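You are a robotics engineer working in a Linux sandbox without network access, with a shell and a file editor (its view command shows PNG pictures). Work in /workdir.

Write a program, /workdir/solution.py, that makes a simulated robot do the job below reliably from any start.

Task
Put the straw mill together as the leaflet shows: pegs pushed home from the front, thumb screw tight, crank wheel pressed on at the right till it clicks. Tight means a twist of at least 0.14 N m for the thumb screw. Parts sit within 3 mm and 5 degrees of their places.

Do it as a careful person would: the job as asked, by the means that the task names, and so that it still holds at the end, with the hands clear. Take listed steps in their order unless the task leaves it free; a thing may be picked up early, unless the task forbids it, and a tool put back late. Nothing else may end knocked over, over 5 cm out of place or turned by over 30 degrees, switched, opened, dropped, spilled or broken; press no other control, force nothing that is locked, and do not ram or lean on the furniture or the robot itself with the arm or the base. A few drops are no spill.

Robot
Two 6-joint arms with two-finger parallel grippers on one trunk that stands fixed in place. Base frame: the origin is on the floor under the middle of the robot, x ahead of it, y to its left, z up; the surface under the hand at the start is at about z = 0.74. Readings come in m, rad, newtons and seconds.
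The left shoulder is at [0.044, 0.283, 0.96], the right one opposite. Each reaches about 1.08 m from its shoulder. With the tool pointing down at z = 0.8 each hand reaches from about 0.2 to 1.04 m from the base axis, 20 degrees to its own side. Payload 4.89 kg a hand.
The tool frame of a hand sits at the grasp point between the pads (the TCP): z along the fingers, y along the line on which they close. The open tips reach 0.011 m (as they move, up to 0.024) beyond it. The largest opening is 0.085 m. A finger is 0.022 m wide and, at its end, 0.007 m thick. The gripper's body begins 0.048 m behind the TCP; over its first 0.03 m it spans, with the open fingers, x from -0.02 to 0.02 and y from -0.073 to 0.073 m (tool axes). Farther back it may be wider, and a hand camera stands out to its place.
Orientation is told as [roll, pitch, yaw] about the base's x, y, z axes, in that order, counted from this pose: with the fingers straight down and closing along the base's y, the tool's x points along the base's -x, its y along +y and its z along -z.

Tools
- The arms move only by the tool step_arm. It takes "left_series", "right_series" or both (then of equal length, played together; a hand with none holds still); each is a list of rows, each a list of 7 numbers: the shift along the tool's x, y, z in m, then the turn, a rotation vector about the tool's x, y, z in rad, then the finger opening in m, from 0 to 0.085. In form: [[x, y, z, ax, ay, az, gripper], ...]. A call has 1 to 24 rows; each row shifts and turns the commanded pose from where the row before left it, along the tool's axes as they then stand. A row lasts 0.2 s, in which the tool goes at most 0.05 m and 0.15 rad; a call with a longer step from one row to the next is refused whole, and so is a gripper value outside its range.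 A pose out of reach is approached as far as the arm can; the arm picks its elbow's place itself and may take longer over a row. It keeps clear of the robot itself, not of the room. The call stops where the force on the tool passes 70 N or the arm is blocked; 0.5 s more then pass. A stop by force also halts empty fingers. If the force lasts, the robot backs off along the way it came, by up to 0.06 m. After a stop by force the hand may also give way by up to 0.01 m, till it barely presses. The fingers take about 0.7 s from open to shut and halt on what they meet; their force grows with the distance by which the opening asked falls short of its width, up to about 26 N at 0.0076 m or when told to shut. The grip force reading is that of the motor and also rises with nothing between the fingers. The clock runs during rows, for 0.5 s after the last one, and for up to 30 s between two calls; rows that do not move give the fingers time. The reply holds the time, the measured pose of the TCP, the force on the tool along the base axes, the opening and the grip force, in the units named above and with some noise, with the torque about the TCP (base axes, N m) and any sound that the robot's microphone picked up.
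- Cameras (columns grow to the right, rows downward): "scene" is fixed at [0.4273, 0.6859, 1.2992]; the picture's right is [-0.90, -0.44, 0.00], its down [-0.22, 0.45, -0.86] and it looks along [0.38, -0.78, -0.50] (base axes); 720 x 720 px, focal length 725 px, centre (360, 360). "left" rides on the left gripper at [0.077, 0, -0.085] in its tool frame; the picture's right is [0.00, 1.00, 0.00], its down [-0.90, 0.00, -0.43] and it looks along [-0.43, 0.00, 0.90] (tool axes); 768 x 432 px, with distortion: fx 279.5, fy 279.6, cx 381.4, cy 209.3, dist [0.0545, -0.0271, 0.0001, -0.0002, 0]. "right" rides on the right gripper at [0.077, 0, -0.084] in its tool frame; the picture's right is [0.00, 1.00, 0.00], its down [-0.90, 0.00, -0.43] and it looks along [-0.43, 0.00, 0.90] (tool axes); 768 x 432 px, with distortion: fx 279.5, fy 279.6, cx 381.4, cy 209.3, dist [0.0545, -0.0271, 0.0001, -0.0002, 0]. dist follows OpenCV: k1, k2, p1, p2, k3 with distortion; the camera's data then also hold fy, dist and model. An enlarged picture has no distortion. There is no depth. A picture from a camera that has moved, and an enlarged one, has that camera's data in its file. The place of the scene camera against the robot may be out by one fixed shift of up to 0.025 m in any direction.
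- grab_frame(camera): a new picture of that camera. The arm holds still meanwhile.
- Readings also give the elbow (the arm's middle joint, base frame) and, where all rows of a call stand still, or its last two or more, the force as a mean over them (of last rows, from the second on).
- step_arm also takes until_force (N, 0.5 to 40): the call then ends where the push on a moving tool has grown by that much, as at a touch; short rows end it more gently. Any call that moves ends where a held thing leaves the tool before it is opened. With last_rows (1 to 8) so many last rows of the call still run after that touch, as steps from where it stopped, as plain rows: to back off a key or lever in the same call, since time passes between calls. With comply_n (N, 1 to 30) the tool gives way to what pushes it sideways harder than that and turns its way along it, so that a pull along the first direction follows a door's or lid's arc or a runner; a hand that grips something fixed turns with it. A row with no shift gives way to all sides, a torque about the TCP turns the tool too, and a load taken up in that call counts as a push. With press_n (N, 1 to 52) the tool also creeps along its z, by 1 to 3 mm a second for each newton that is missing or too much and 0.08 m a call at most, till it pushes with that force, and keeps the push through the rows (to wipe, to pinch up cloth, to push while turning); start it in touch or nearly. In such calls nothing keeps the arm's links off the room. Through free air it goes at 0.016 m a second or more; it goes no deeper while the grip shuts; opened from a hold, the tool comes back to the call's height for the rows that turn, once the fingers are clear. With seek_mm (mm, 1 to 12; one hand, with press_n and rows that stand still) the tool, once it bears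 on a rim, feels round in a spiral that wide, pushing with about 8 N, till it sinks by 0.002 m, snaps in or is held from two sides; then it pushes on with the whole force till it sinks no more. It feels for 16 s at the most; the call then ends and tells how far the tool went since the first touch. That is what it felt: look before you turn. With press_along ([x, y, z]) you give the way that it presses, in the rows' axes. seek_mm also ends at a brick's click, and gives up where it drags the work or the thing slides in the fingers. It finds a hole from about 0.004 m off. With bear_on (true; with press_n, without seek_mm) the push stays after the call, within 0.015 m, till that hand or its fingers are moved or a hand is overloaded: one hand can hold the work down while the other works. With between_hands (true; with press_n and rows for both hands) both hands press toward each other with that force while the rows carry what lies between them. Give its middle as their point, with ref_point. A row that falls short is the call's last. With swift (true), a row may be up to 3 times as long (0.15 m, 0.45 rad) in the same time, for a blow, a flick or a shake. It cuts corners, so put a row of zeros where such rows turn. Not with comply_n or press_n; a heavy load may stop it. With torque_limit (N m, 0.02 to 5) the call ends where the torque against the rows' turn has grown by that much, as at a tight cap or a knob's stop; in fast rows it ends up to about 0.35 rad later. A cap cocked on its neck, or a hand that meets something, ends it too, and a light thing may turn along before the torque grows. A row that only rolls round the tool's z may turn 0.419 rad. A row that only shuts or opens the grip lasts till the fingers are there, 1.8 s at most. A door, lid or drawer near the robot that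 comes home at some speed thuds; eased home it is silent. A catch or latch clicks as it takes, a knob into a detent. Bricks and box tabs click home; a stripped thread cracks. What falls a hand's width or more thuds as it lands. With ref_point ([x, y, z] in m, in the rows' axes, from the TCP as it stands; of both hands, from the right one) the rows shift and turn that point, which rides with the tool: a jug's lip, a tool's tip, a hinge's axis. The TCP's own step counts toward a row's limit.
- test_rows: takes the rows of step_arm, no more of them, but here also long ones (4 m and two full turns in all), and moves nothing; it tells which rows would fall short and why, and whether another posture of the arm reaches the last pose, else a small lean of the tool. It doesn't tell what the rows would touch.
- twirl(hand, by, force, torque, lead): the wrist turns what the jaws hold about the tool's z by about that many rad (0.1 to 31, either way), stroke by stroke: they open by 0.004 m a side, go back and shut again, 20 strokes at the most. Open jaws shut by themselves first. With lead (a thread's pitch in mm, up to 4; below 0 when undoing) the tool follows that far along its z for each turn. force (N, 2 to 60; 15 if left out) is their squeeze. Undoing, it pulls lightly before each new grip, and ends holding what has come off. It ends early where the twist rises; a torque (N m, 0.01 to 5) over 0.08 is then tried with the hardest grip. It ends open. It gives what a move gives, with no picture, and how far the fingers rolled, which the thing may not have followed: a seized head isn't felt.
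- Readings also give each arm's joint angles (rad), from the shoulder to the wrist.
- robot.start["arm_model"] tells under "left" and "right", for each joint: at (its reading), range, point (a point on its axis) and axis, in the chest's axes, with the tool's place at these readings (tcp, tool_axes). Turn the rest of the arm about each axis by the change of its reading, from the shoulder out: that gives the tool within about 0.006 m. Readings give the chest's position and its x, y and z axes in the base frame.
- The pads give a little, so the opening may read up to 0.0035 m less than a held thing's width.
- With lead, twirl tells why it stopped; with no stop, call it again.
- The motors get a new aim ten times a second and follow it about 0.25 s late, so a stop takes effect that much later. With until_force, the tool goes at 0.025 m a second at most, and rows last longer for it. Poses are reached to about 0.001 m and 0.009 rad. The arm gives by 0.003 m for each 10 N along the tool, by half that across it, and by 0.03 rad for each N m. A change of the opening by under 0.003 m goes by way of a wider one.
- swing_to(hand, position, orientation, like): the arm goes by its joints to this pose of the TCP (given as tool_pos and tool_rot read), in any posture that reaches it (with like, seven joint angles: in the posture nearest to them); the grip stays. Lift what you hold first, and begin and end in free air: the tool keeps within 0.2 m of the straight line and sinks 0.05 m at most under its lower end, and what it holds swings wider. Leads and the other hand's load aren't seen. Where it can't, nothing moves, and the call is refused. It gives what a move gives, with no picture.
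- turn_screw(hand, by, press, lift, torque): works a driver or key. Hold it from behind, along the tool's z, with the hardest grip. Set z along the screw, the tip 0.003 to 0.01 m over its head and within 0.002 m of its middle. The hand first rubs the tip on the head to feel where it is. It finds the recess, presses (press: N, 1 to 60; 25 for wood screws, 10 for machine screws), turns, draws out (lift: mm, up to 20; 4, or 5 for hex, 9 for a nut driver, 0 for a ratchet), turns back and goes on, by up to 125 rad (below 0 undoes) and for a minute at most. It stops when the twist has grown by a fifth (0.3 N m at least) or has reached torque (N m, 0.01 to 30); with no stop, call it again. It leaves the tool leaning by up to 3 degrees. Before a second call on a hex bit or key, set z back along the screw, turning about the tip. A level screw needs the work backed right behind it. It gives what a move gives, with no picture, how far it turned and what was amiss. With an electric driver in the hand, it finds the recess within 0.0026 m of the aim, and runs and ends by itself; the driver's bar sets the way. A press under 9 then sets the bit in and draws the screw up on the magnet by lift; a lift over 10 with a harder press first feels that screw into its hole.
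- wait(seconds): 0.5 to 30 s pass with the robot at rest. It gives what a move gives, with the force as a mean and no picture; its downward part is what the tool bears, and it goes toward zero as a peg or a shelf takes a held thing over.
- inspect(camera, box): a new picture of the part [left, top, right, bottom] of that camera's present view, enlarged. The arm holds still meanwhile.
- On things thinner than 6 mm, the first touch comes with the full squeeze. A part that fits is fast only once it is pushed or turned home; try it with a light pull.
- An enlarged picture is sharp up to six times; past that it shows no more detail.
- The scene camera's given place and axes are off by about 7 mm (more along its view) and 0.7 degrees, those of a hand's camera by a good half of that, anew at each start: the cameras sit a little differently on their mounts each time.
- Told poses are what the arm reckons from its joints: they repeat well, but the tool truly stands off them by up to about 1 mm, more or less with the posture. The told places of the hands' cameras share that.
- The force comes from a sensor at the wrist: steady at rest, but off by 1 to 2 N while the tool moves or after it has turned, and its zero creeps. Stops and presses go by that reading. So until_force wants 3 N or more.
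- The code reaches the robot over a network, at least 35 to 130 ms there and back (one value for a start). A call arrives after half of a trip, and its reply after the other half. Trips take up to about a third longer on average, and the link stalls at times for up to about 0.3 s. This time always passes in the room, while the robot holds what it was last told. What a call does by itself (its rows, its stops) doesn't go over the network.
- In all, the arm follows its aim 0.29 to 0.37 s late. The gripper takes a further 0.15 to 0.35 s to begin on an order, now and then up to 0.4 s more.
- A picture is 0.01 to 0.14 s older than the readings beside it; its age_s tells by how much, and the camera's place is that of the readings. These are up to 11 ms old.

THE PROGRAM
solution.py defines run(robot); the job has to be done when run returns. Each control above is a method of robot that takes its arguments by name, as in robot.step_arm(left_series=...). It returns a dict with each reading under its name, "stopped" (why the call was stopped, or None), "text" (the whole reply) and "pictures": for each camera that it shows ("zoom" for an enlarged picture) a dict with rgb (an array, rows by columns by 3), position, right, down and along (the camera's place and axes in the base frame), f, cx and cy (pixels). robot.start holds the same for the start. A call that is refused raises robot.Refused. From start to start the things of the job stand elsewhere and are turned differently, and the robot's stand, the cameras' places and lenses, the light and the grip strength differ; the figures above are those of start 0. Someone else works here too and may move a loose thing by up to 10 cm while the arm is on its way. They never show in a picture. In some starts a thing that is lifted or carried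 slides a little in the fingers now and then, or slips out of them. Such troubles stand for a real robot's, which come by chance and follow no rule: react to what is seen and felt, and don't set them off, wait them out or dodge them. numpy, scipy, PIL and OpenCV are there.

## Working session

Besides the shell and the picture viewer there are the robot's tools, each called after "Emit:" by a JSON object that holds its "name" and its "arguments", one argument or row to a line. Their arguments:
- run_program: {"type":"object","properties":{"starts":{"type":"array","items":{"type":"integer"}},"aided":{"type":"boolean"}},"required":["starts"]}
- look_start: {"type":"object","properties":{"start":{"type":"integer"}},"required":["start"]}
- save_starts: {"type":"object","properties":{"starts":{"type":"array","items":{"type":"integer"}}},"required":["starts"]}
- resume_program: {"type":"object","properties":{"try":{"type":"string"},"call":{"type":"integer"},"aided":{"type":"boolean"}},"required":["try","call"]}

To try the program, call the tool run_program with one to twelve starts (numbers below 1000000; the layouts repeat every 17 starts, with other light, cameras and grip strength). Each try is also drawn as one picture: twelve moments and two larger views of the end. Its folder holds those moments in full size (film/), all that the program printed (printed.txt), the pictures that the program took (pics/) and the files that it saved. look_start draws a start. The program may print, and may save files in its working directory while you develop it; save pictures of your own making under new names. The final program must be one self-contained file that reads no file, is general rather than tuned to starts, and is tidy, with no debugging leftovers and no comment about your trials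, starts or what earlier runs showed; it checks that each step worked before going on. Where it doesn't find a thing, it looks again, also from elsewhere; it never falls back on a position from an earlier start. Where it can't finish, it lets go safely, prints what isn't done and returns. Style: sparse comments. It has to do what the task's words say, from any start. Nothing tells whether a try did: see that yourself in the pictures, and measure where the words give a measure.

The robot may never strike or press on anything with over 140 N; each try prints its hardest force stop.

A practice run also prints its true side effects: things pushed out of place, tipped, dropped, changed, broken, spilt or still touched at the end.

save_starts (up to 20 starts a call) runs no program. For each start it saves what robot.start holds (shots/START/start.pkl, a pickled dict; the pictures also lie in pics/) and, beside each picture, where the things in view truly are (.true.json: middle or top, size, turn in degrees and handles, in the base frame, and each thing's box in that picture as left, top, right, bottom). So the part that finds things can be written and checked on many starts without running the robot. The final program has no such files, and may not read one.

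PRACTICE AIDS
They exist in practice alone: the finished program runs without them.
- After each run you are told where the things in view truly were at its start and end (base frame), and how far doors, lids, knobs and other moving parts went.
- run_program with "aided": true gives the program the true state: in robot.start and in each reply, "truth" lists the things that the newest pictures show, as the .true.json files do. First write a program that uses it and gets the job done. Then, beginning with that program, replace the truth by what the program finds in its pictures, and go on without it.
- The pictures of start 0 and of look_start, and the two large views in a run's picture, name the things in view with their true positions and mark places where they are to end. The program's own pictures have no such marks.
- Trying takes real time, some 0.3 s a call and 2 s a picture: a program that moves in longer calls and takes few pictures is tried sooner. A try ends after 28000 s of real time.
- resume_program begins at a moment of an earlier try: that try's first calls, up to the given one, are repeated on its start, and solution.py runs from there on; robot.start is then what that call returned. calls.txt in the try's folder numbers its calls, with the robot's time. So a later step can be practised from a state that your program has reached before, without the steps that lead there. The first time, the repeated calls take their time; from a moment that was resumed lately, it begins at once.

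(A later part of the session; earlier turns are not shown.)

```bash
cd /workdir && sed -n 1800,2190p solution.py
```

```text
        self.look()
        if not self.hand.line(self.tool(self.step.entry), 5 * MM, until_force=12):
            raise Setback(f'something is in the way of the {self.step.name}')

    def take_hold(self, part, leg):
        """Grips a part that is already some way in."""
        hand = self.hand
        hand.grip = leg.grip
        hand.set_opening(leg.width + self.place.margin)
        self.bench.travel(hand, self.tool(self.step.standoff))
        hand.line(self.tool(self.step.entry), 0.006)
        views = self.bench.glance(hand, part)
        self.bench.examine(views, part)
        self.mill = self.bench.rig.eye(hand) @ inv(views[0].T) @ self.bench.mill.T
        out = self.step.errors(inv(self.bench.mill.T) @ part.T)[0]
        if not hand.line(self.outside(out), 4 * MM, until_force=6):
            raise Setback(f'the fingers met something on the way to the {self.step.name}')
        self.bench.seize(part, leg)
        hand.grip = inv(self.mill @ pose(-out * self.step.way) @ self.goal) @ hand.T

    def outs(self):
        """How far each corner of the held part stands out of its seat."""
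        corners = self.hand.load.shape.corners
        return (apply(self.mill @ self.goal, corners) - apply(self.hand.T @ inv(self.hand.grip), corners)) @ self.way

    def enter(self, attempt):
        """Goes over the rim in a small spiral, so that an edge that catches comes free."""
        u, v, way = np.roll(self.step.way, 1), np.roll(self.step.way, 2), self.step.way
        if self.outs().min() < self.step.depth:
            self.hand.shift((self.outs().min() - self.step.depth - 3 * MM) * self.way, 5 * MM)
            self.hand.line(self.tool(self.step.entry), 5 * MM)
            self.look()
        self.hand.line(self.outside(self.step.depth + 1.5 * MM), 2 * MM)
        self.hand.resync(0.3)
        k, first, widest = np.linspace(0, 1, 24), 0.2 * attempt, 1.2 + 0.15 * attempt
        radii, angles = np.interp(k, (0.15, 0.6, 0.85, 1), (first, widest, widest, 0)) * MM, 19 * k + 2.4 * attempt
        outs = self.step.depth - np.interp(k, (0, 0.15, 1), (-0.5, 1.5, 4)) * MM
        shifts = [r * (np.cos(a) * u + np.sin(a) * v) - out * way for r, a, out in zip(radii, angles, outs)]
        return self.hand.play([self.tool(shift) for shift in shifts], until_force=14)

    def is_home(self, attempt):
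        if self.step.kind == 'wheel':
            return self.bench.rig.clicked
        return self.to_go < self.place.short + min(1.5 + 0.5 * attempt, 3) * MM

    def insert(self):
        for attempt in range(6):
            self.look()
            if self.outs().max() < self.step.depth - 2 * MM or self.enter(attempt):
                force = 6 + attempt * (4 if self.step.kind == 'wheel' else 2)
                end = self.place.short or min(self.to_go, 0) - 3 * MM
                self.hand.line(self.outside(end), 2.5 * MM, until_force=force)
            if self.is_home(attempt):
                return
            self.hand.shift(-5 * MM * self.way, 5 * MM)
        raise Setback(f'the {self.step.name} does not go in')

    def release(self):
        part, self.hand.load = self.hand.load, None
        self.bench.loose.append(part.loosen(self.bench.mill.T @ self.goal, 0, 0))
        if self.step.kind == 'screw':
            winder = Winder(self.hand, self.bench.obstacles(self.hand, part))
            try:
                winder.tighten()
            finally:
                part.loosen(pose(-winder.sunk * Z) @ part.T, 0, 0)
                winder.let_go(0.0)
        else:
            self.hand.set_opening(self.hand.width + self.place.margin + MM)

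    def withdraw(self):
        entry, standoff = self.tool(self.step.entry), self.tool(self.step.standoff)
        if within(self.hand.aim, self.outside(self.to_go), 0.015, 0.6) and self.to_go < self.step.depth + 0.01:
            self.hand.play(straight(self.hand.aim, entry, 0.01) + straight(entry, standoff, 0.01))


class Winder:
    """Turns the thumb screw down about its own axis, in strokes as long as the arm allows."""
    PITCH, TIGHT, PRESS = 1.25 * MM, 0.14, 1.2 * MM

    def __init__(self, hand, obstacles):
        self.hand, self.start, self.shut, self.open = hand, hand.aim, hand.opening, hand.width + 9 * MM
        self.axis = pose((hand.T @ inv(hand.grip))[:3, 3])
        self.angle = self.sunk = 0.0

        def free(angle):
            q, lowest = hand.ik(self.tool(angle, 0)), self.tool(angle, 8 * MM)
            return (q[2] > 0.25 and abs(q[5]) < 2.8 and abs(q[5] - hand.q[5] - angle * hand.mirror[1]) < 1
                    and obstacles.gap(gripper(self.open), lowest) > 0 and obstacles.link_gap(hand, q) > 0.01)

        self.first, self.last = ([0.0, *itertools.takewhile(free, s * np.arange(0.1, 6, 0.1))][-1] for s in (-1, 1))

    def tool(self, angle, sunk):
        return self.axis @ pose(-sunk * Z, rot(-angle * Z)) @ inv(self.axis) @ self.start

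    def swing(self, to, pitch=0.0, **options):
        angles = np.r_[np.linspace(self.angle, to, int(abs(to - self.angle) / 0.13) + 2), to]
        depths = self.sunk + (angles - self.angle) * pitch / (2 * np.pi)
        press = self.PRESS if self.hand.opening == self.shut else 0.0
        poses = [self.tool(a, d + press) for a, d in zip(angles, depths)]
        free = self.hand.play(poses, **options)
        reached = np.argmin([offset(T, self.hand.aim)[1] for T in poses])
        self.angle, self.sunk = angles[reached], depths[reached]
        return free

    def let_go(self, back_to):
        self.hand.set_opening(self.open)
        self.swing(back_to)

    def torque(self):
        return (self.hand.read('moment') + np.cross((self.hand.T - self.axis)[:3, 3], self.hand.force))[2]

    def twist(self):
        """Turns on a little from a fresh grip. Returns the torque that falls away as the fingers then open."""
        self.let_go((self.first + self.last) / 2 - 0.12)
        self.hand.set_opening(self.shut)
        self.swing(self.angle + 0.24)
        held = self.torque()
        self.hand.set_opening(self.open)
        return held - self.torque()

    def is_tight(self):
        felt = [self.twist()]
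        while len(felt) < 5 and felt[-1] > 0.4 * self.TIGHT:
            felt.append(self.twist())
            if min(felt[-2:]) > 1.25 * self.TIGHT:
                print(f'thumb screw: tight at {felt[-1]:.2f} N m')
                return True
        return False

    def tighten(self):
        limit = 0.1
        for _ in range(50):
            free = self.swing(self.last, self.PITCH, torque_limit=limit)
            if not free and self.is_tight():
                return
            if self.sunk > 0.011:
                break
            limit = limit if free else min(limit + 0.03, 0.25)
            self.let_go(self.first)
            self.hand.set_opening(self.shut)
        raise Setback('the thumb screw does not get tight')


# ---------------------------------------------------------------- the job

class Job:
    def __init__(self, robot):
        self.rig = Rig(robot)
        self.bench = Bench(self.rig)
        self.fittings = collections.Counter()

    def plan(self, part, sources, targets, legs):
        return Planner(self.rig.hands, part, sources, targets, self.bench.obstacles(but=part)).first_leg(legs)

    def choose(self, step):
        """The part to take for this step, and the first leg of its way."""
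        bench, plans = self.bench, []
        parts, screens = [b for b in bench.loose if b.kind == step.kind], [bench.mill, *bench.mounted.values()]
        for part in parts:
            T = inv(bench.mill.T) @ part.T
            if step.begun(T):
                places = seats(step, bench.mill.T, screens, [step.nearest_goal(T)])
                leg = self.plan(part, places, places, 1)
                if leg:
                    return part, leg
                if step.kind in ('peg', 'screw', 'wheel') or set(STEPS[STEPS.index(step):]) & set(bench.mounted):
                    raise Setback(f'no way was found to push the {step.name} on')
        for legs, count in ((1, 0), (2, 4), (3, 2)):
            for part in parts:
                level = bench.at_rest(part)
                T = part.loosen(upright(part.kind, part.T) if level is None else level, 0, 0).T
                stops = STANCES['wheel'][:2] if part.kind == 'wheel' else [RESTS[part.kind]]
                targets = seats(step, bench.mill.T, screens) + bench.stations(part, stops, count)
                if T[2, 2] < 0.5:
                    lying = [] if level is None else resting(part.kind, pose(R=T[:3, :3]))
                    targets += [Handover(part.kind)] + bench.stations(part, lying, count // 2)
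                leg = self.plan(part, [on_table(T), on_table(T, 0.7, 7 * MM)], targets, legs)
                plans += [(part, leg)] if leg else []
            if any(leg.cost < 6 * legs for _, leg in plans):
                break
        if not plans:
            raise Setback(f'no way was found to bring the {step.name} in' if parts else f'no {step.kind} is seen')
        return min(plans, key=lambda plan: plan[1].cost)

    def pick(self, part, leg):
        """Takes the part up. Returns False, with empty fingers, if it lies otherwise than the plan assumed."""
        bench, hand, planned = self.bench, leg.hand, part.T @ leg.grip
        hand.set_opening(leg.width + leg.source.margin)
        bench.travel(hand, planned @ pose(-HOVER * Z))
        bench.relocate(hand, part)
        if not within(part.T @ leg.grip, planned, 4 * MM, 0.07):
            return False
        self.close_in(part, leg)
        if not hand.shift(LIFT * Z, until_force=15):
            self.let_down(hand, leg.source.margin)
            raise Setback(f'the {part.kind} is caught under something')
        return True

    def close_in(self, part, leg):
        hand, tool = leg.hand, part.T @ leg.grip
        try:
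            hand.line(tool @ pose(-0.035 * Z), 0.01)
            if not hand.line(tool, 4 * MM, until_force=6):
                raise Setback(f'the fingers met something on the way to the {part.kind}')
            self.bench.seize(part, leg)
        except Setback:
            hand.line(tool @ pose(-HOVER * Z))
            raise

    def hand_over(self, part, leg):
        bench, giver, taker, handover = self.bench, leg.hand, self.rig.other(leg.hand), leg.target
        leg = handover.next_leg(leg, taker)
        bench.sight(giver)
        T = handover.meeting(giver, leg, bench.free_spots(part, 3), bench.obstacles())
        if T is None:
            raise Setback(f'there is no room to pass the {part.kind} from hand to hand')
        bench.travel(giver, T @ giver.grip)
        bench.sight(giver)
        taker.set_opening(leg.width + handover.margin)
        bench.move(taker, part.T @ leg.grip @ pose(-HOVER * Z))
        bench.examine([self.rig.shoot(taker, apply(part.T, part.shape.corners))], part)
        self.close_in(part, leg)
        giver.load = None
        giver.set_opening(giver.width + handover.margin)
        giver.line(giver.aim @ pose(-HOVER * Z), 0.01)
        bench.park(giver)
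        bench.sight(taker)
        self.free_hands()

    def let_down(self, hand, margin):
        """Lowers the load until it touches, lets go of it and draws back."""
        height = apply(hand.aim @ inv(hand.grip), hand.load.shape.corners)[:, 2].min() - TABLE
        hand.shift(-(height + 2 * MM) * Z, 1.5 * MM, until_force=4)
        self.bench.loose.append(hand.load.loosen(hand.T @ inv(hand.grip), 0, 0))
        hand.load = None
        hand.set_opening(hand.width + margin + MM)
        hand.line(hand.aim @ pose(-HOVER * Z), 0.012)

    def above(self, hand, place):
        """Where to come down from; when in doubt, from high enough for a part that dangles."""
        tool = pose(LIFT * Z) @ place.T @ hand.grip
        return raised(hand, tool, TABLE + LIFT + 2 * hand.load.shape.radius) if self.bench.wary else tool

    def set_down(self, hand, place):
        part = hand.load
        self.bench.travel(hand, self.above(hand, place))
        hand.line(pose(0.012 * Z) @ place.T @ hand.grip, 5 * MM, until_force=6)
        self.let_down(hand, place.margin)
        self.bench.relocate(hand, part.loosen(place.T, 0, 0))

    def mount(self, step, part, leg):
        bench, hand = self.bench, leg.hand
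        fitting = Fitting(bench, hand, step, leg.target)
        self.fittings[step] += 1
        try:
            if leg.source.seat:
                fitting.take_hold(part, leg)
            else:
                bench.sight(hand)
                fitting.bring()
            fitting.insert()
            fitting.release()
        finally:
            fitting.withdraw()
        if not bench.examine(bench.glance(hand, part), part) and not bench.examine(bench.round_mill(), part):
            raise Setback(f'the {step.name} is not seen in its place')

    def refuges(self, hand):
        """The places where the hand has room to leave its load, first those where it lies the right way up."""
        bench, part = self.bench, hand.load.loosen(hand.T @ inv(hand.grip), 0, 0)
        places = [on_table(b.T) for b in bench.fixtures
                  if b.kind == 'cradle' and 'roller' in part.kind and not bench.clashes(Body(part.kind, b.T))]
        others = [stance @ A for stance in STANCES[part.kind] for A in EITHER_WAY]
        for stances in [RESTS[part.kind]], others, resting(part.kind, pose(R=DOWN) @ inv(hand.grip)):
            places += sorted(bench.stations(part, stances, 8), key=lambda p: p.cost + sum(offset(p.T, part.T)))
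        places += [on_table(pose(0.03 * Z) @ place.T) for place in places[::-1]]
        obstacles = bench.obstacles(hand)
        return (place for place in places if place.admits(hand, obstacles))

    def free_hands(self):
        for hand in self.rig.hands:
            if hand.load:
                self.bench.park(self.rig.other(hand))
                places, obstacles = itertools.islice(self.refuges(hand), 40), self.bench.obstacles(hand)
                place = next((p for p in places if route(hand, self.above(hand, p), obstacles)), None)
                if place is None:
                    raise Setback(f'there is no room to set the {hand.load.kind} down')
                self.set_down(hand, place)

    def advance(self, step):
        """Brings the step's part one leg on, and counts the step as done if the part then sits in its place."""
        if not self.settle(step, step.kind not in ('screw', 'wheel')):
            part, leg = self.choose(step)
            if not leg.source.seat and not self.pick(part, leg):
                return
            if leg.target.seat:
                self.mount(step, part, leg)
                self.settle(step, True)
            elif isinstance(leg.target, Handover):
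                self.hand_over(part, leg)
            else:
                self.set_down(leg.hand, leg.target)

    def sits(self, step, part):
        """A peg that keeps rolling in its hole is in the end left as it lies."""
        proud = 2.6 * MM if step in self.bench.mounted and step.kind != 'peg' else 1.3 * MM
        return step.seated(inv(self.bench.mill.T) @ part.T, proud, step.kind != 'peg' or self.fittings[step] < 6)

    def settle(self, step, fast):
        for part in self.bench.loose:
            if fast and part.kind == step.kind and self.sits(step, part):
                self.bench.loose.remove(part)
                self.bench.mounted[step], self.bench.wary = part, False
                return True
        return False

    def carry_out(self, step):
        troubled, setbacks = False, collections.Counter()
        for _ in range(14):
            try:
                if troubled:
                    self.free_hands()
                    self.bench.search([s.kind for s in STEPS if s not in self.bench.mounted])
                self.advance(step)
                troubled = False
            except Setback as setback:
                print(f'{step.name}: {setback}')
                troubled = True
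                setbacks[str(setback)] += 1
            if step in self.bench.mounted:
                return
            if max(setbacks.values(), default=0) > 4:
                break
        raise Setback(f'the {step.name} could not be put in')

    def check(self):
        """Looks the whole mill over, and takes back the steps whose parts no longer sit right."""
        views = self.bench.round_mill()
        for step, part in list(self.bench.mounted.items()):
            self.bench.examine(views, part)
            if not self.sits(step, part):
                self.bench.loose.append(self.bench.mounted.pop(step))

    def undone(self):
        return [step for step in STEPS if step not in self.bench.mounted]

    def assemble(self):
        for _ in range(3):
            for step in self.undone():
                self.carry_out(step)
            self.check()
            if not self.undone():
                return

    def stand_back(self):
        """Empties the hands, if need be onto whatever lies below them, and draws both arms back."""
        with reported():
            self.free_hands()
        for hand in self.rig.hands:
            with reported():
                if hand.load:
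                    self.let_down(hand, 0.025)
                self.bench.park(hand)


@contextlib.contextmanager
def reported():
    try:
        yield
    except Exception as error:
        print(f'Stopped: {error!r}')


def run(robot):
    job = Job(robot)
    with reported():
        job.bench.survey()
        job.assemble()
    job.stand_back()
    undone = ', '.join(step.name for step in job.undone())
    print(f'Not done: {undone}.' if undone else 'The straw mill is put together.')
```

```bash
cd /workdir && grep -n -v "refit\|top " runs/036_start70/log.txt | sed -n 60,140p; grep -n "refit peg" runs/036_start70/log.txt; cat dev/d7.py; cat dev/lib.py; cat dev/pic.py
```

```text
88:[224]   sight bridge (0.92 236) (0.98 300) [-0.3  0.1  0.1] [1.8 1.3 0.9] mill (0.94 486) (0.97 423) [-0.5 -0.2  0.4]
89:[225]   aim [-0.2 -0.7 -1.4]
90:[226]   entered 4.31 [-0.7 -0.3 -0.5]
91:[227]   in [-0.4 -0.2 -0.3] [-0.4 -0.1  0.5] True thudthud
92:[231]   examine bridge 0.98 455 [  0.7   0.2 129.3] [-0.3  0.1  0.1]
93:[231] plan left peg right 0.48 seat 0.00 [ -0.  -17.   17.7] 18.00 0.00
95:[237]   closed 17.90 43.30 [ 0.2  0.  -0.8] [ 0.3 -0.   0.4]
96:[240] DROP peg [ 696.7 -114.9  878. ]
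97:[240] SETBACK dropped for the test
105:[276] found peg 1.22 [ 742.5 -121.3  754. ] True 41.37
106:[276] search 0 []
107:[276] plan left peg right 1.17 seat 0.00 [ -0.  -17.   17.7] 18.00 0.00
109:[283]   closed 17.90 43.70 [ 0.1 -0.4  0.1] [-0.3 -1.4  0.1]
110:[285]   sight peg (0.99 154) [ 0.3 -1.2 -0.2] [ 1.2  0.6 -4.4]
111:[289]   sight peg (0.92 157) (0.98 111) [ 1.3 -0.5  0.3] [1.4 1.4 2.8] mill (0.99 273) (0.98 191) [-0.8  0.2  0.7]
112:[292]   sight peg (0.93 156) (0.99 111) [-0.2 -0.1  0.1] [1.4 1.8 1.7] mill (0.93 331) (0.98 209) [-0.9  0.2  0.6]
113:[293]   aim [-0.9  1.2  0.8]
114:[294]   entered 4.40 [ 0.  -0.6  0. ]
115:[295]   in [-0.4  0.4  0.5] [-1.   0.4 -0.8] True thudthudthud
116:[299]   examine peg 0.95 169 [-54.5 -28.4 137.6] [ 1.6 -4.7 -0.2]
117:[299] replan left peg right 0.58 0.00
118:[305]   examine peg 0.98 233 [-54.7 -28.1 137.5] [-0.5 -0.9 -0.6]
119:[307]   closed 17.90 43.80 [-0.1 -0.1 -0.2] [-0.2 -2.5 -0.5]
120:[309]   sight peg (0.94 37) (1.00 28) [ 0.3 -0.4 -2. ] [-0.4 19.4  0.2] mill (0.97 381) (0.96 245) [-0.1 -0.3  0.5]
121:[309]   entered 59.79 [-0.1 -0.1 -0.2]
122:[310]   in [-0.4 -0.1 -0.6] [-0.4  0.1  0.7] True thudthudthud
123:[314]   examine peg 0.98 208 [-54.6 -28.1 137.5] [ 1.2  0.2 -0.1]
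124:[314] SETBACK no way was found to bring the right peg in
132:[331] search 0 []
133:[331] plan right peg right 8.65 [680.5 -18.3 749. ] None [ -8.3 -11.   23.7] 26.00 20.00
135:[338]   closed 18.90 44.00 [0.2 0.3 2.4] [-0.4  0.5 -0.3]
136:[341] DROP peg [714.  -89.6 842.7]
137:[341] SETBACK dropped for the test
144:[377] search 0 ['peg']
151:[414] search 50 ['peg']
158:[451] search -50 ['peg']
159:[451] SETBACK no peg is seen
166:[488] search 0 ['peg']
173:[525] search 50 ['peg']
180:[562] search -50 ['peg']
181:[562] SETBACK no peg is seen
188:[599] search 0 ['peg']
195:[636] search 50 ['peg']
202:[673] search -50 ['peg']
203:[673] SETBACK no peg is seen
210:[710] search 0 ['peg']
217:[747] found peg 0.79 [ 878.4 -127.1  796.6] True 58.07
218:[747] search 50 []
219:[747] SETBACK no way was found to bring the right peg in
227:[784] search 0 ['peg']
234:[821] search 50 ['peg']
241:[858] search -50 ['peg']
242:[858] SETBACK no peg is seen
249:[895] search 0 ['peg']
256:[932] search 50 ['peg']
263:[969] search -50 ['peg']
264:[969] SETBACK no peg is seen
265:[969] GIVEN UP the right peg could not be put in
266:[970] END ['right peg', 'thumb screw', 'back guide', 'front guide', 'crank wheel'] 791.17
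43:[118]   refit peg (0.98 754) level [ 0.1  0.4 -0.2  2.7  5.7 -1.9]
45:[118]   refit peg (0.95 555) level [ 0.9  0.2 -0.3  2.8 -4.5  0.6]
69:[185]   refit peg (0.99 575) level [0.  0.  0.  1.6 4.7 0.8]
71:[185]   refit peg (0.95 554) level [-0.1 -0.  -0.1  3.4 -5.7  1. ]
94:[234]   refit peg (1.00 174) level [ 0.1  0.1 -0.2  0.5 -1.3 -0.1]
98:[257]   refit peg (0.99 622) level [-0.1 -0.   0.   2.   1.6 -2.6]
108:[280]   refit peg (0.99 183) level [ 0.3  0.2 -0.2  0.7  1.7  6.5]
131:[331]   refit peg (0.92 841) FREE [  0.2   0.4   1.2 -80.8  69.2  -9.4]
134:[335]   refit peg (0.88 197) FREE [  0.3  -1.   -1.2  33.7 -15.6  17.4]
226:[765]   refit peg (0.45 154) FREE [ -5.1   0.3  -2.5 -15.7  41.9  14.7]
from lib import *
job,V=recorded('032_start94',143); b=job.bench
views=V(144,161); close=V(162,180); b.registered(close); print(len(views),len(close))
chart=b.chart(views); allv=[*views,*close]
F=[('lying',*x) for x in [y for s in STANCES['saddle'] for y in b.lying(chart,'saddle',s)]]+[('fallen',*x) for x in b.fallen(allv,'saddle')]
for w,s,x in F: print(w,round(s,2),x.middle*1000,np.degrees(np.arccos(x.T[2,2]*.99999)).round(),b.clashes(x),support(allv,x,b.things()),merit(allv,x,b.things()))
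T=pose((.667,.2935,.74),rot(Z*np.radians(-179))); t=Body('saddle',T).loosen(T,5*MM,(0.01,0.01,.15)); print([(s,x.middle) for s,x in b.weigh(views,t,.5)],t.middle,b.clashes(t),support(allv,t,b.things()),merit(allv,t,b.things()))
poses=[h @ s for s in STANCES['saddle'] for h in headings('saddle', s)]
for s,T in chart.search('saddle',poses,7): print(round(s,2),T[:3,3],T[2,2])
ims=[]
for v in allv:
    uv=v.project(t.middle)
    if v.holds(uv,20):
        im=draw(v,[t],b.things()); im=cv2.copyMakeBorder(im,100,100,100,100,0); u,w=uv.astype(int)+100; ims.append(cv2.resize(im[w-100:w+100,u-100:u+100],(300,300)))
sheet(ims,5)
import glob,os,json,pickle,sys
_src=''.join(open(f).read() for f in sorted(glob.glob('/workdir/src/[a-m]_*.py')))
open('/workdir/dev/_all.py','w').write(_src)
exec(compile(_src,'/workdir/dev/_all.py','exec'))
np.set_printoptions(precision=2,suppress=True,linewidth=170)
def draw(view,bodies,others=(),k=1):
    im=cv2.resize(view.rgb[:,:,::-1].clip(0,255).astype(np.uint8),None,fx=k,fy=k,interpolation=cv2.INTER_CUBIC)
    for t in trace_all([view],bodies,others,0.001):
        gap,bel,W=t.match(0.0004)
        for p,b in zip(view.project(W),bel):
            cv2.circle(im,tuple(int(x) for x in ((p+.5)*k-.5)*16),12,(255,255,0) if b>.3 else (255,0,255),-1,cv2.LINE_AA,4)
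    return im
def sheet(ims,cols,name='a'):
    h=max(i.shape[0] for i in ims); w=max(i.shape[1] for i in ims)
    ims=[cv2.copyMakeBorder(i,0,h-i.shape[0],0,w-i.shape[1],cv2.BORDER_CONSTANT) for i in ims]
    while len(ims)%cols: ims.append(ims[0]*0)
    cv2.imwrite(f'/workdir/views/{name}.png',np.vstack([np.hstack(ims[i:i+cols]) for i in range(0,len(ims),cols)]))
def dims(views,body,slacks,others=(),fixed=(),blur=0.0004,round_axis=None):
    """least squares offsets of each distinct face coordinate"""
    idx={id(s):6*i for i,s in enumerate(slacks)}; n0=6*len(slacks); keys={}; rows=[]
    vals=[sorted(set(np.abs(body.shape.edges[np.abs(body.shape.edges[:,3+a])<1e-6][:,a]*1000).round(2))) for a in range(3)]
    for t in trace_all(views,[body],others,0.002):
        terms,gap,w=t.equations(blur)
        g=terms[2][1][:,:3]@body.pivot[:3,:3].T@body.T[:3,:3]
        E=body.shape.edges
        for i in range(len(gap)):
            r={}
            for s,J in terms:
                if id(s) in idx:
                    for j in range(6): r[idx[id(s)]+j]=J[i,j]
            e=E[norm(E[:,:3]-t.P[i]).argmin()]
            if round_axis is None:
                if np.abs(e[3:6]).max()>0.9999:
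                  for a in range(3):
                    key=('xyz'[a],round(abs(e[a])*1000,2))
                    if abs(e[3+a])<1e-6 and key not in fixed: r[n0+keys.setdefault(key,len(keys))]=g[i,a]*(np.sign(e[a]) or 1)
            else:
                ax=round_axis; p=t.P[i]; rad=p-(p@ax)*ax
                rim=abs(unit(g[i])@ax)>0.01
                if rim:
                    key=('a',round(e[:3]@ax*1000,1),round(norm(e[:3]-(e[:3]@ax)*ax)*1000,0))
                    if key[:2] not in fixed: r[n0+keys.setdefault(key,len(keys))]=g[i]@ax
                key=('r',round(norm((e[:3]-(e[:3]@ax)*ax) if rim else rad)*1000,1),0)
                if key[:2] not in fixed: r[n0+keys.setdefault(key,len(keys))]=g[i]@unit(rad)
            rows.append((r,gap[i],w[i]))
    N=n0+len(keys); J=np.zeros((len(rows),N))
    for i,(r,_,_) in enumerate(rows):
        for k,v in r.items(): J[i,k]=v
    gap=np.array([r[1] for r in rows]); w=np.array([r[2] for r in rows])
    prior=np.r_[np.concatenate([s.sigma for s in slacks]),np.full(len(keys),0.002)]**-2.
    H=np.diag(prior)+J.T@(J*w[:,None]); x=np.linalg.solve(H,J.T@(gap*w)-prior*np.r_[np.concatenate([s.x for s in slacks]),np.zeros(len(keys))])
    sd=np.sqrt(np.diag(np.linalg.inv(H)))
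    print(body.kind,'; '.join(f'{k[0]}{k[1]}{"/%d"%k[2] if len(k)>2 else ""}->{k[1]+x[n0+keys[k]]*1000:.2f}({sd[n0+keys[k]]*1000:.2f})' for k in sorted(keys) if sd[n0+keys[k]]<0.0005))
NAMES={'long pale roller':'pale roller','short dark roller':'dark roller','brass saddle':'saddle','beech bridge':'bridge','locking peg':'peg','straw guide':'guide','thumb screw':'screw','crank wheel':'wheel','screw block':'block'}
def truth(s):
    T={}
    for c in ['scene','left','right']:
        for t in json.load(open(f'/workdir/shots/{s%17}/pics/000_{c}.true.json'))['things']: T[(t['name'],tuple(t['centre']))]=t
    out=[]
    for t in T.values():
        if t['name'] in NAMES:
            k=NAMES[t['name']]; R=rot(Z*np.radians(t['yaw']+(180 if 'roller' in k else 0)))
            out.append(Body(k,pose(np.array(t['centre'])-R@SHAPES[k].middle,R)))
    return out
def true_mill(s):
    T=pickle.load(open('/workdir/dev/mills.pkl','rb'))[s%17]
    if s%17==15: return pose([.84,-.08,.74],rot(-Z*np.pi/2))
    if s%17==9: return pose([.73,.19,.74])
    return pose([min((.84,.89),key=lambda v:abs(v-T[0,3])),min((-.03,-.08,-.13),key=lambda v:abs(v-T[1,3])),.74],rot(-Z*np.pi/2))
import time
class Fake:
    class Refused(Exception): pass
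    def __init__(s,start): s.start=start
def fake_rig(s): return Rig(Fake(pickle.load(open(f'/workdir/shots/{s}/start.pkl','rb'))))
def note(*a): print(*a)
def load_survey(folder,n=20):
    start,log=pickle.load(open(f'/workdir/runs/{folder}/survey.pkl','rb'))[:2]
    s=int(folder.split('start')[1]); rig=Rig(Fake(start)); views=[]; scene=[]
    for side,p,st in log[:n]:
        rig.state=st
        (scene if side=='scene' else views).append(View(p,rig.mounts[side],[b for h in rig.hands for b in h.bodies()]))
    b=Bench(rig); M=true_mill(s); b.mill=Body('mill',M).loosen(M,(.02,.02,.001),(0,0,.2)); b.fixtures=[b.mill]; b.calibrate(views); b.find_leaflet(views[:10])
    return s,b,views,scene
_dev=open('/workdir/src/y_dev.py').read()
exec(_dev[_dev.index('def thaw'):_dev.index('def restore')])
def snapshot(*a): pass
def checkpoint(*a,**k): pass
SHOWN=[]
def show(v,bodies,others=()): SHOWN.append(draw(v,bodies,others))
def cases(folder,what=None):
    """yields (call, what, job, hand, arg, views): rig.photo replays the recorded pictures"""
    start,pics,snaps=pickle.load(open(f'/workdir/runs/{folder}/survey.pkl','rb'))
    for j,(w,side,arg,i,s) in enumerate(snaps):
        if what and w!=what: continue
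        job=thaw(Fake(None),s); rig=job.rig; views=[]
        for cam,p,st in pics[i:i+3]:
            if st['clock']>s['state']['clock']+1.5 and views and not np.allclose(st[f'{side}_tool_pos'],s['state'][f'{side}_tool_pos'],atol=4e-4): break
            rig.state=st; views.append(View(p,rig.mounts[cam],[b for h in rig.hands for b in h.bodies()]))
        queue=list(views); rig.photo=lambda *a,queue=queue: queue.pop(0)
        yield s['calls'],w,job,side and rig.hands[side=='left'],arg,views
def drops(pattern='022_*'):
    for d in sorted(glob.glob(f'/workdir/runs/{pattern}/drops.pkl')):
        D=pickle.load(open(d,'rb'))
        if not D: continue
        pics=pickle.load(open(d.replace('drops','survey'),'rb'))[1]
        for j,(kind,held,n,m,e,s) in enumerate(D):
            job=thaw(Fake(None),s); rig=job.rig; views=[]
            job.bench.scenery=pickle.load(open(sorted(glob.glob(os.path.dirname(d)+'/ck*.pkl'))[0],'rb'))['clutter']
            for cam,p,st in pics[n:e]:
                rig.state=st; views.append(View(p,rig.mounts[cam],[b for h in rig.hands for b in h.bodies()]))
            tr={}
            for cam,p,st in pics[n:e]:
                for t in st['truth'] if isinstance(st['truth'],list) else st['truth']['things']: tr[t['name'],tuple(np.round(t['centre'],2))]=t
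            known=[b.middle for b in job.bench.things() if b.kind==kind]
            tr=[t for t in tr.values() if NAMES.get(t['name'])==kind and all(norm(np.array(t['centre'])-k)>.008 for k in known)]
            yield d.split('/')[-2][9:]+'abc'[j],kind,np.array(held),job,views[:m-n],views[m-n:-1],views[-1],tr
import re
def recorded(folder,ck):
    """the job at a checkpoint, and a function that gives the views of the calls a..b"""
    S=pickle.load(open(f'/workdir/runs/{folder}/ck{ck:03d}.pkl','rb')); job=thaw(Fake(None),S); rig=job.rig
    job.bench.scenery=pickle.load(open(sorted(glob.glob(f'/workdir/runs/{folder}/ck*.pkl'))[0],'rb'))['clutter']
    pics=pickle.load(open(f'/workdir/runs/{folder}/survey.pkl','rb'))[1]
    calls=[int(m) for m in re.findall(r'^\[(\d+)\] inspect',open(f'/workdir/runs/{folder}/replies.txt').read(),re.M)]
    def views(a,b):
        out=[]
        for n,(cam,p,st) in zip(calls,pics):
            if a<=n<=b:
                rig.state=st; out.append(View(p,rig.mounts[cam],[x for h in rig.hands for x in h.bodies()]))
        return out
    return job,views
"""pic.py folder cols width call...: the program's pictures by call number"""
import sys,pickle,cv2,numpy as np,re
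f,cols,w=sys.argv[1],int(sys.argv[2]),int(sys.argv[3])
pics=pickle.load(open(f'/workdir/runs/{f}/survey.pkl','rb'))[1]
calls=[int(m) for m in re.findall(r'^\[(\d+)\] inspect',open(f'/workdir/runs/{f}/replies.txt').read(),re.M)]
ims=[]
for n in map(int,sys.argv[4:]):
    i=pics[calls.index(n)][1]['rgb'][:,:,::-1]; i=cv2.resize(i,(w,int(i.shape[0]*w/i.shape[1])),interpolation=cv2.INTER_AREA); cv2.putText(i,str(n),(3,14),0,.5,(0,255,255),1); ims.append(i)
while len(ims)%cols: ims.append(ims[-1]*0)
rows=[]
for k in range(0,len(ims),cols):
    h=max(i.shape[0] for i in ims[k:k+cols]); rows.append(np.hstack([cv2.copyMakeBorder(i,0,h-i.shape[0],0,0,0) for i in ims[k:k+cols]]))
cv2.imwrite('/workdir/views/a.png',np.vstack(rows))
```

```bash
cd /workdir/dev && grep -E "^\[(3[3-7][0-9])\] inspect" ../runs/036_start70/replies.txt | cut -c1-100; C=$(grep -oE "^\[(3[4-7][0-9])\] inspect" ../runs/036_start70/replies.txt | tr -dc '0-9\n' | awk '$1<=377' | tr '\n' ' '); python pic.py 036_start70 4 400 335 $C
```

```text
[331] inspect {'camera': 'left', 'box': [99, 0, 668, 319]}
[335] inspect {'camera': 'right', 'box': [237, 149, 519, 308]}
[343] inspect {'camera': 'right', 'box': [99, 0, 668, 319]}
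[345] inspect {'camera': 'right', 'box': [99, 0, 668, 319]}
[347] inspect {'camera': 'right', 'box': [99, 0, 668, 319]}
[349] inspect {'camera': 'right', 'box': [99, 0, 668, 319]}
[352] inspect {'camera': 'left', 'box': [99, 0, 668, 319]}
[354] inspect {'camera': 'left', 'box': [99, 0, 668, 319]}
[356] inspect {'camera': 'left', 'box': [99, 0, 668, 319]}
[358] inspect {'camera': 'left', 'box': [99, 0, 668, 319]}
[361] inspect {'camera': 'right', 'box': [118, 0, 630, 288]}
[363] inspect {'camera': 'right', 'box': [148, 0, 650, 282]}
[365] inspect {'camera': 'right', 'box': [123, 0, 634, 287]}
[367] inspect {'camera': 'right', 'box': [130, 0, 645, 289]}
[370] inspect {'camera': 'left', 'box': [112, 0, 629, 291]}
[372] inspect {'camera': 'left', 'box': [112, 0, 615, 282]}
[374] inspect {'camera': 'left', 'box': [114, 0, 634, 292]}
[376] inspect {'camera': 'left', 'box': [127, 0, 638, 287]}
[377] inspect {'camera': 'scene', 'box': [307, 288, 541, 523]}
```

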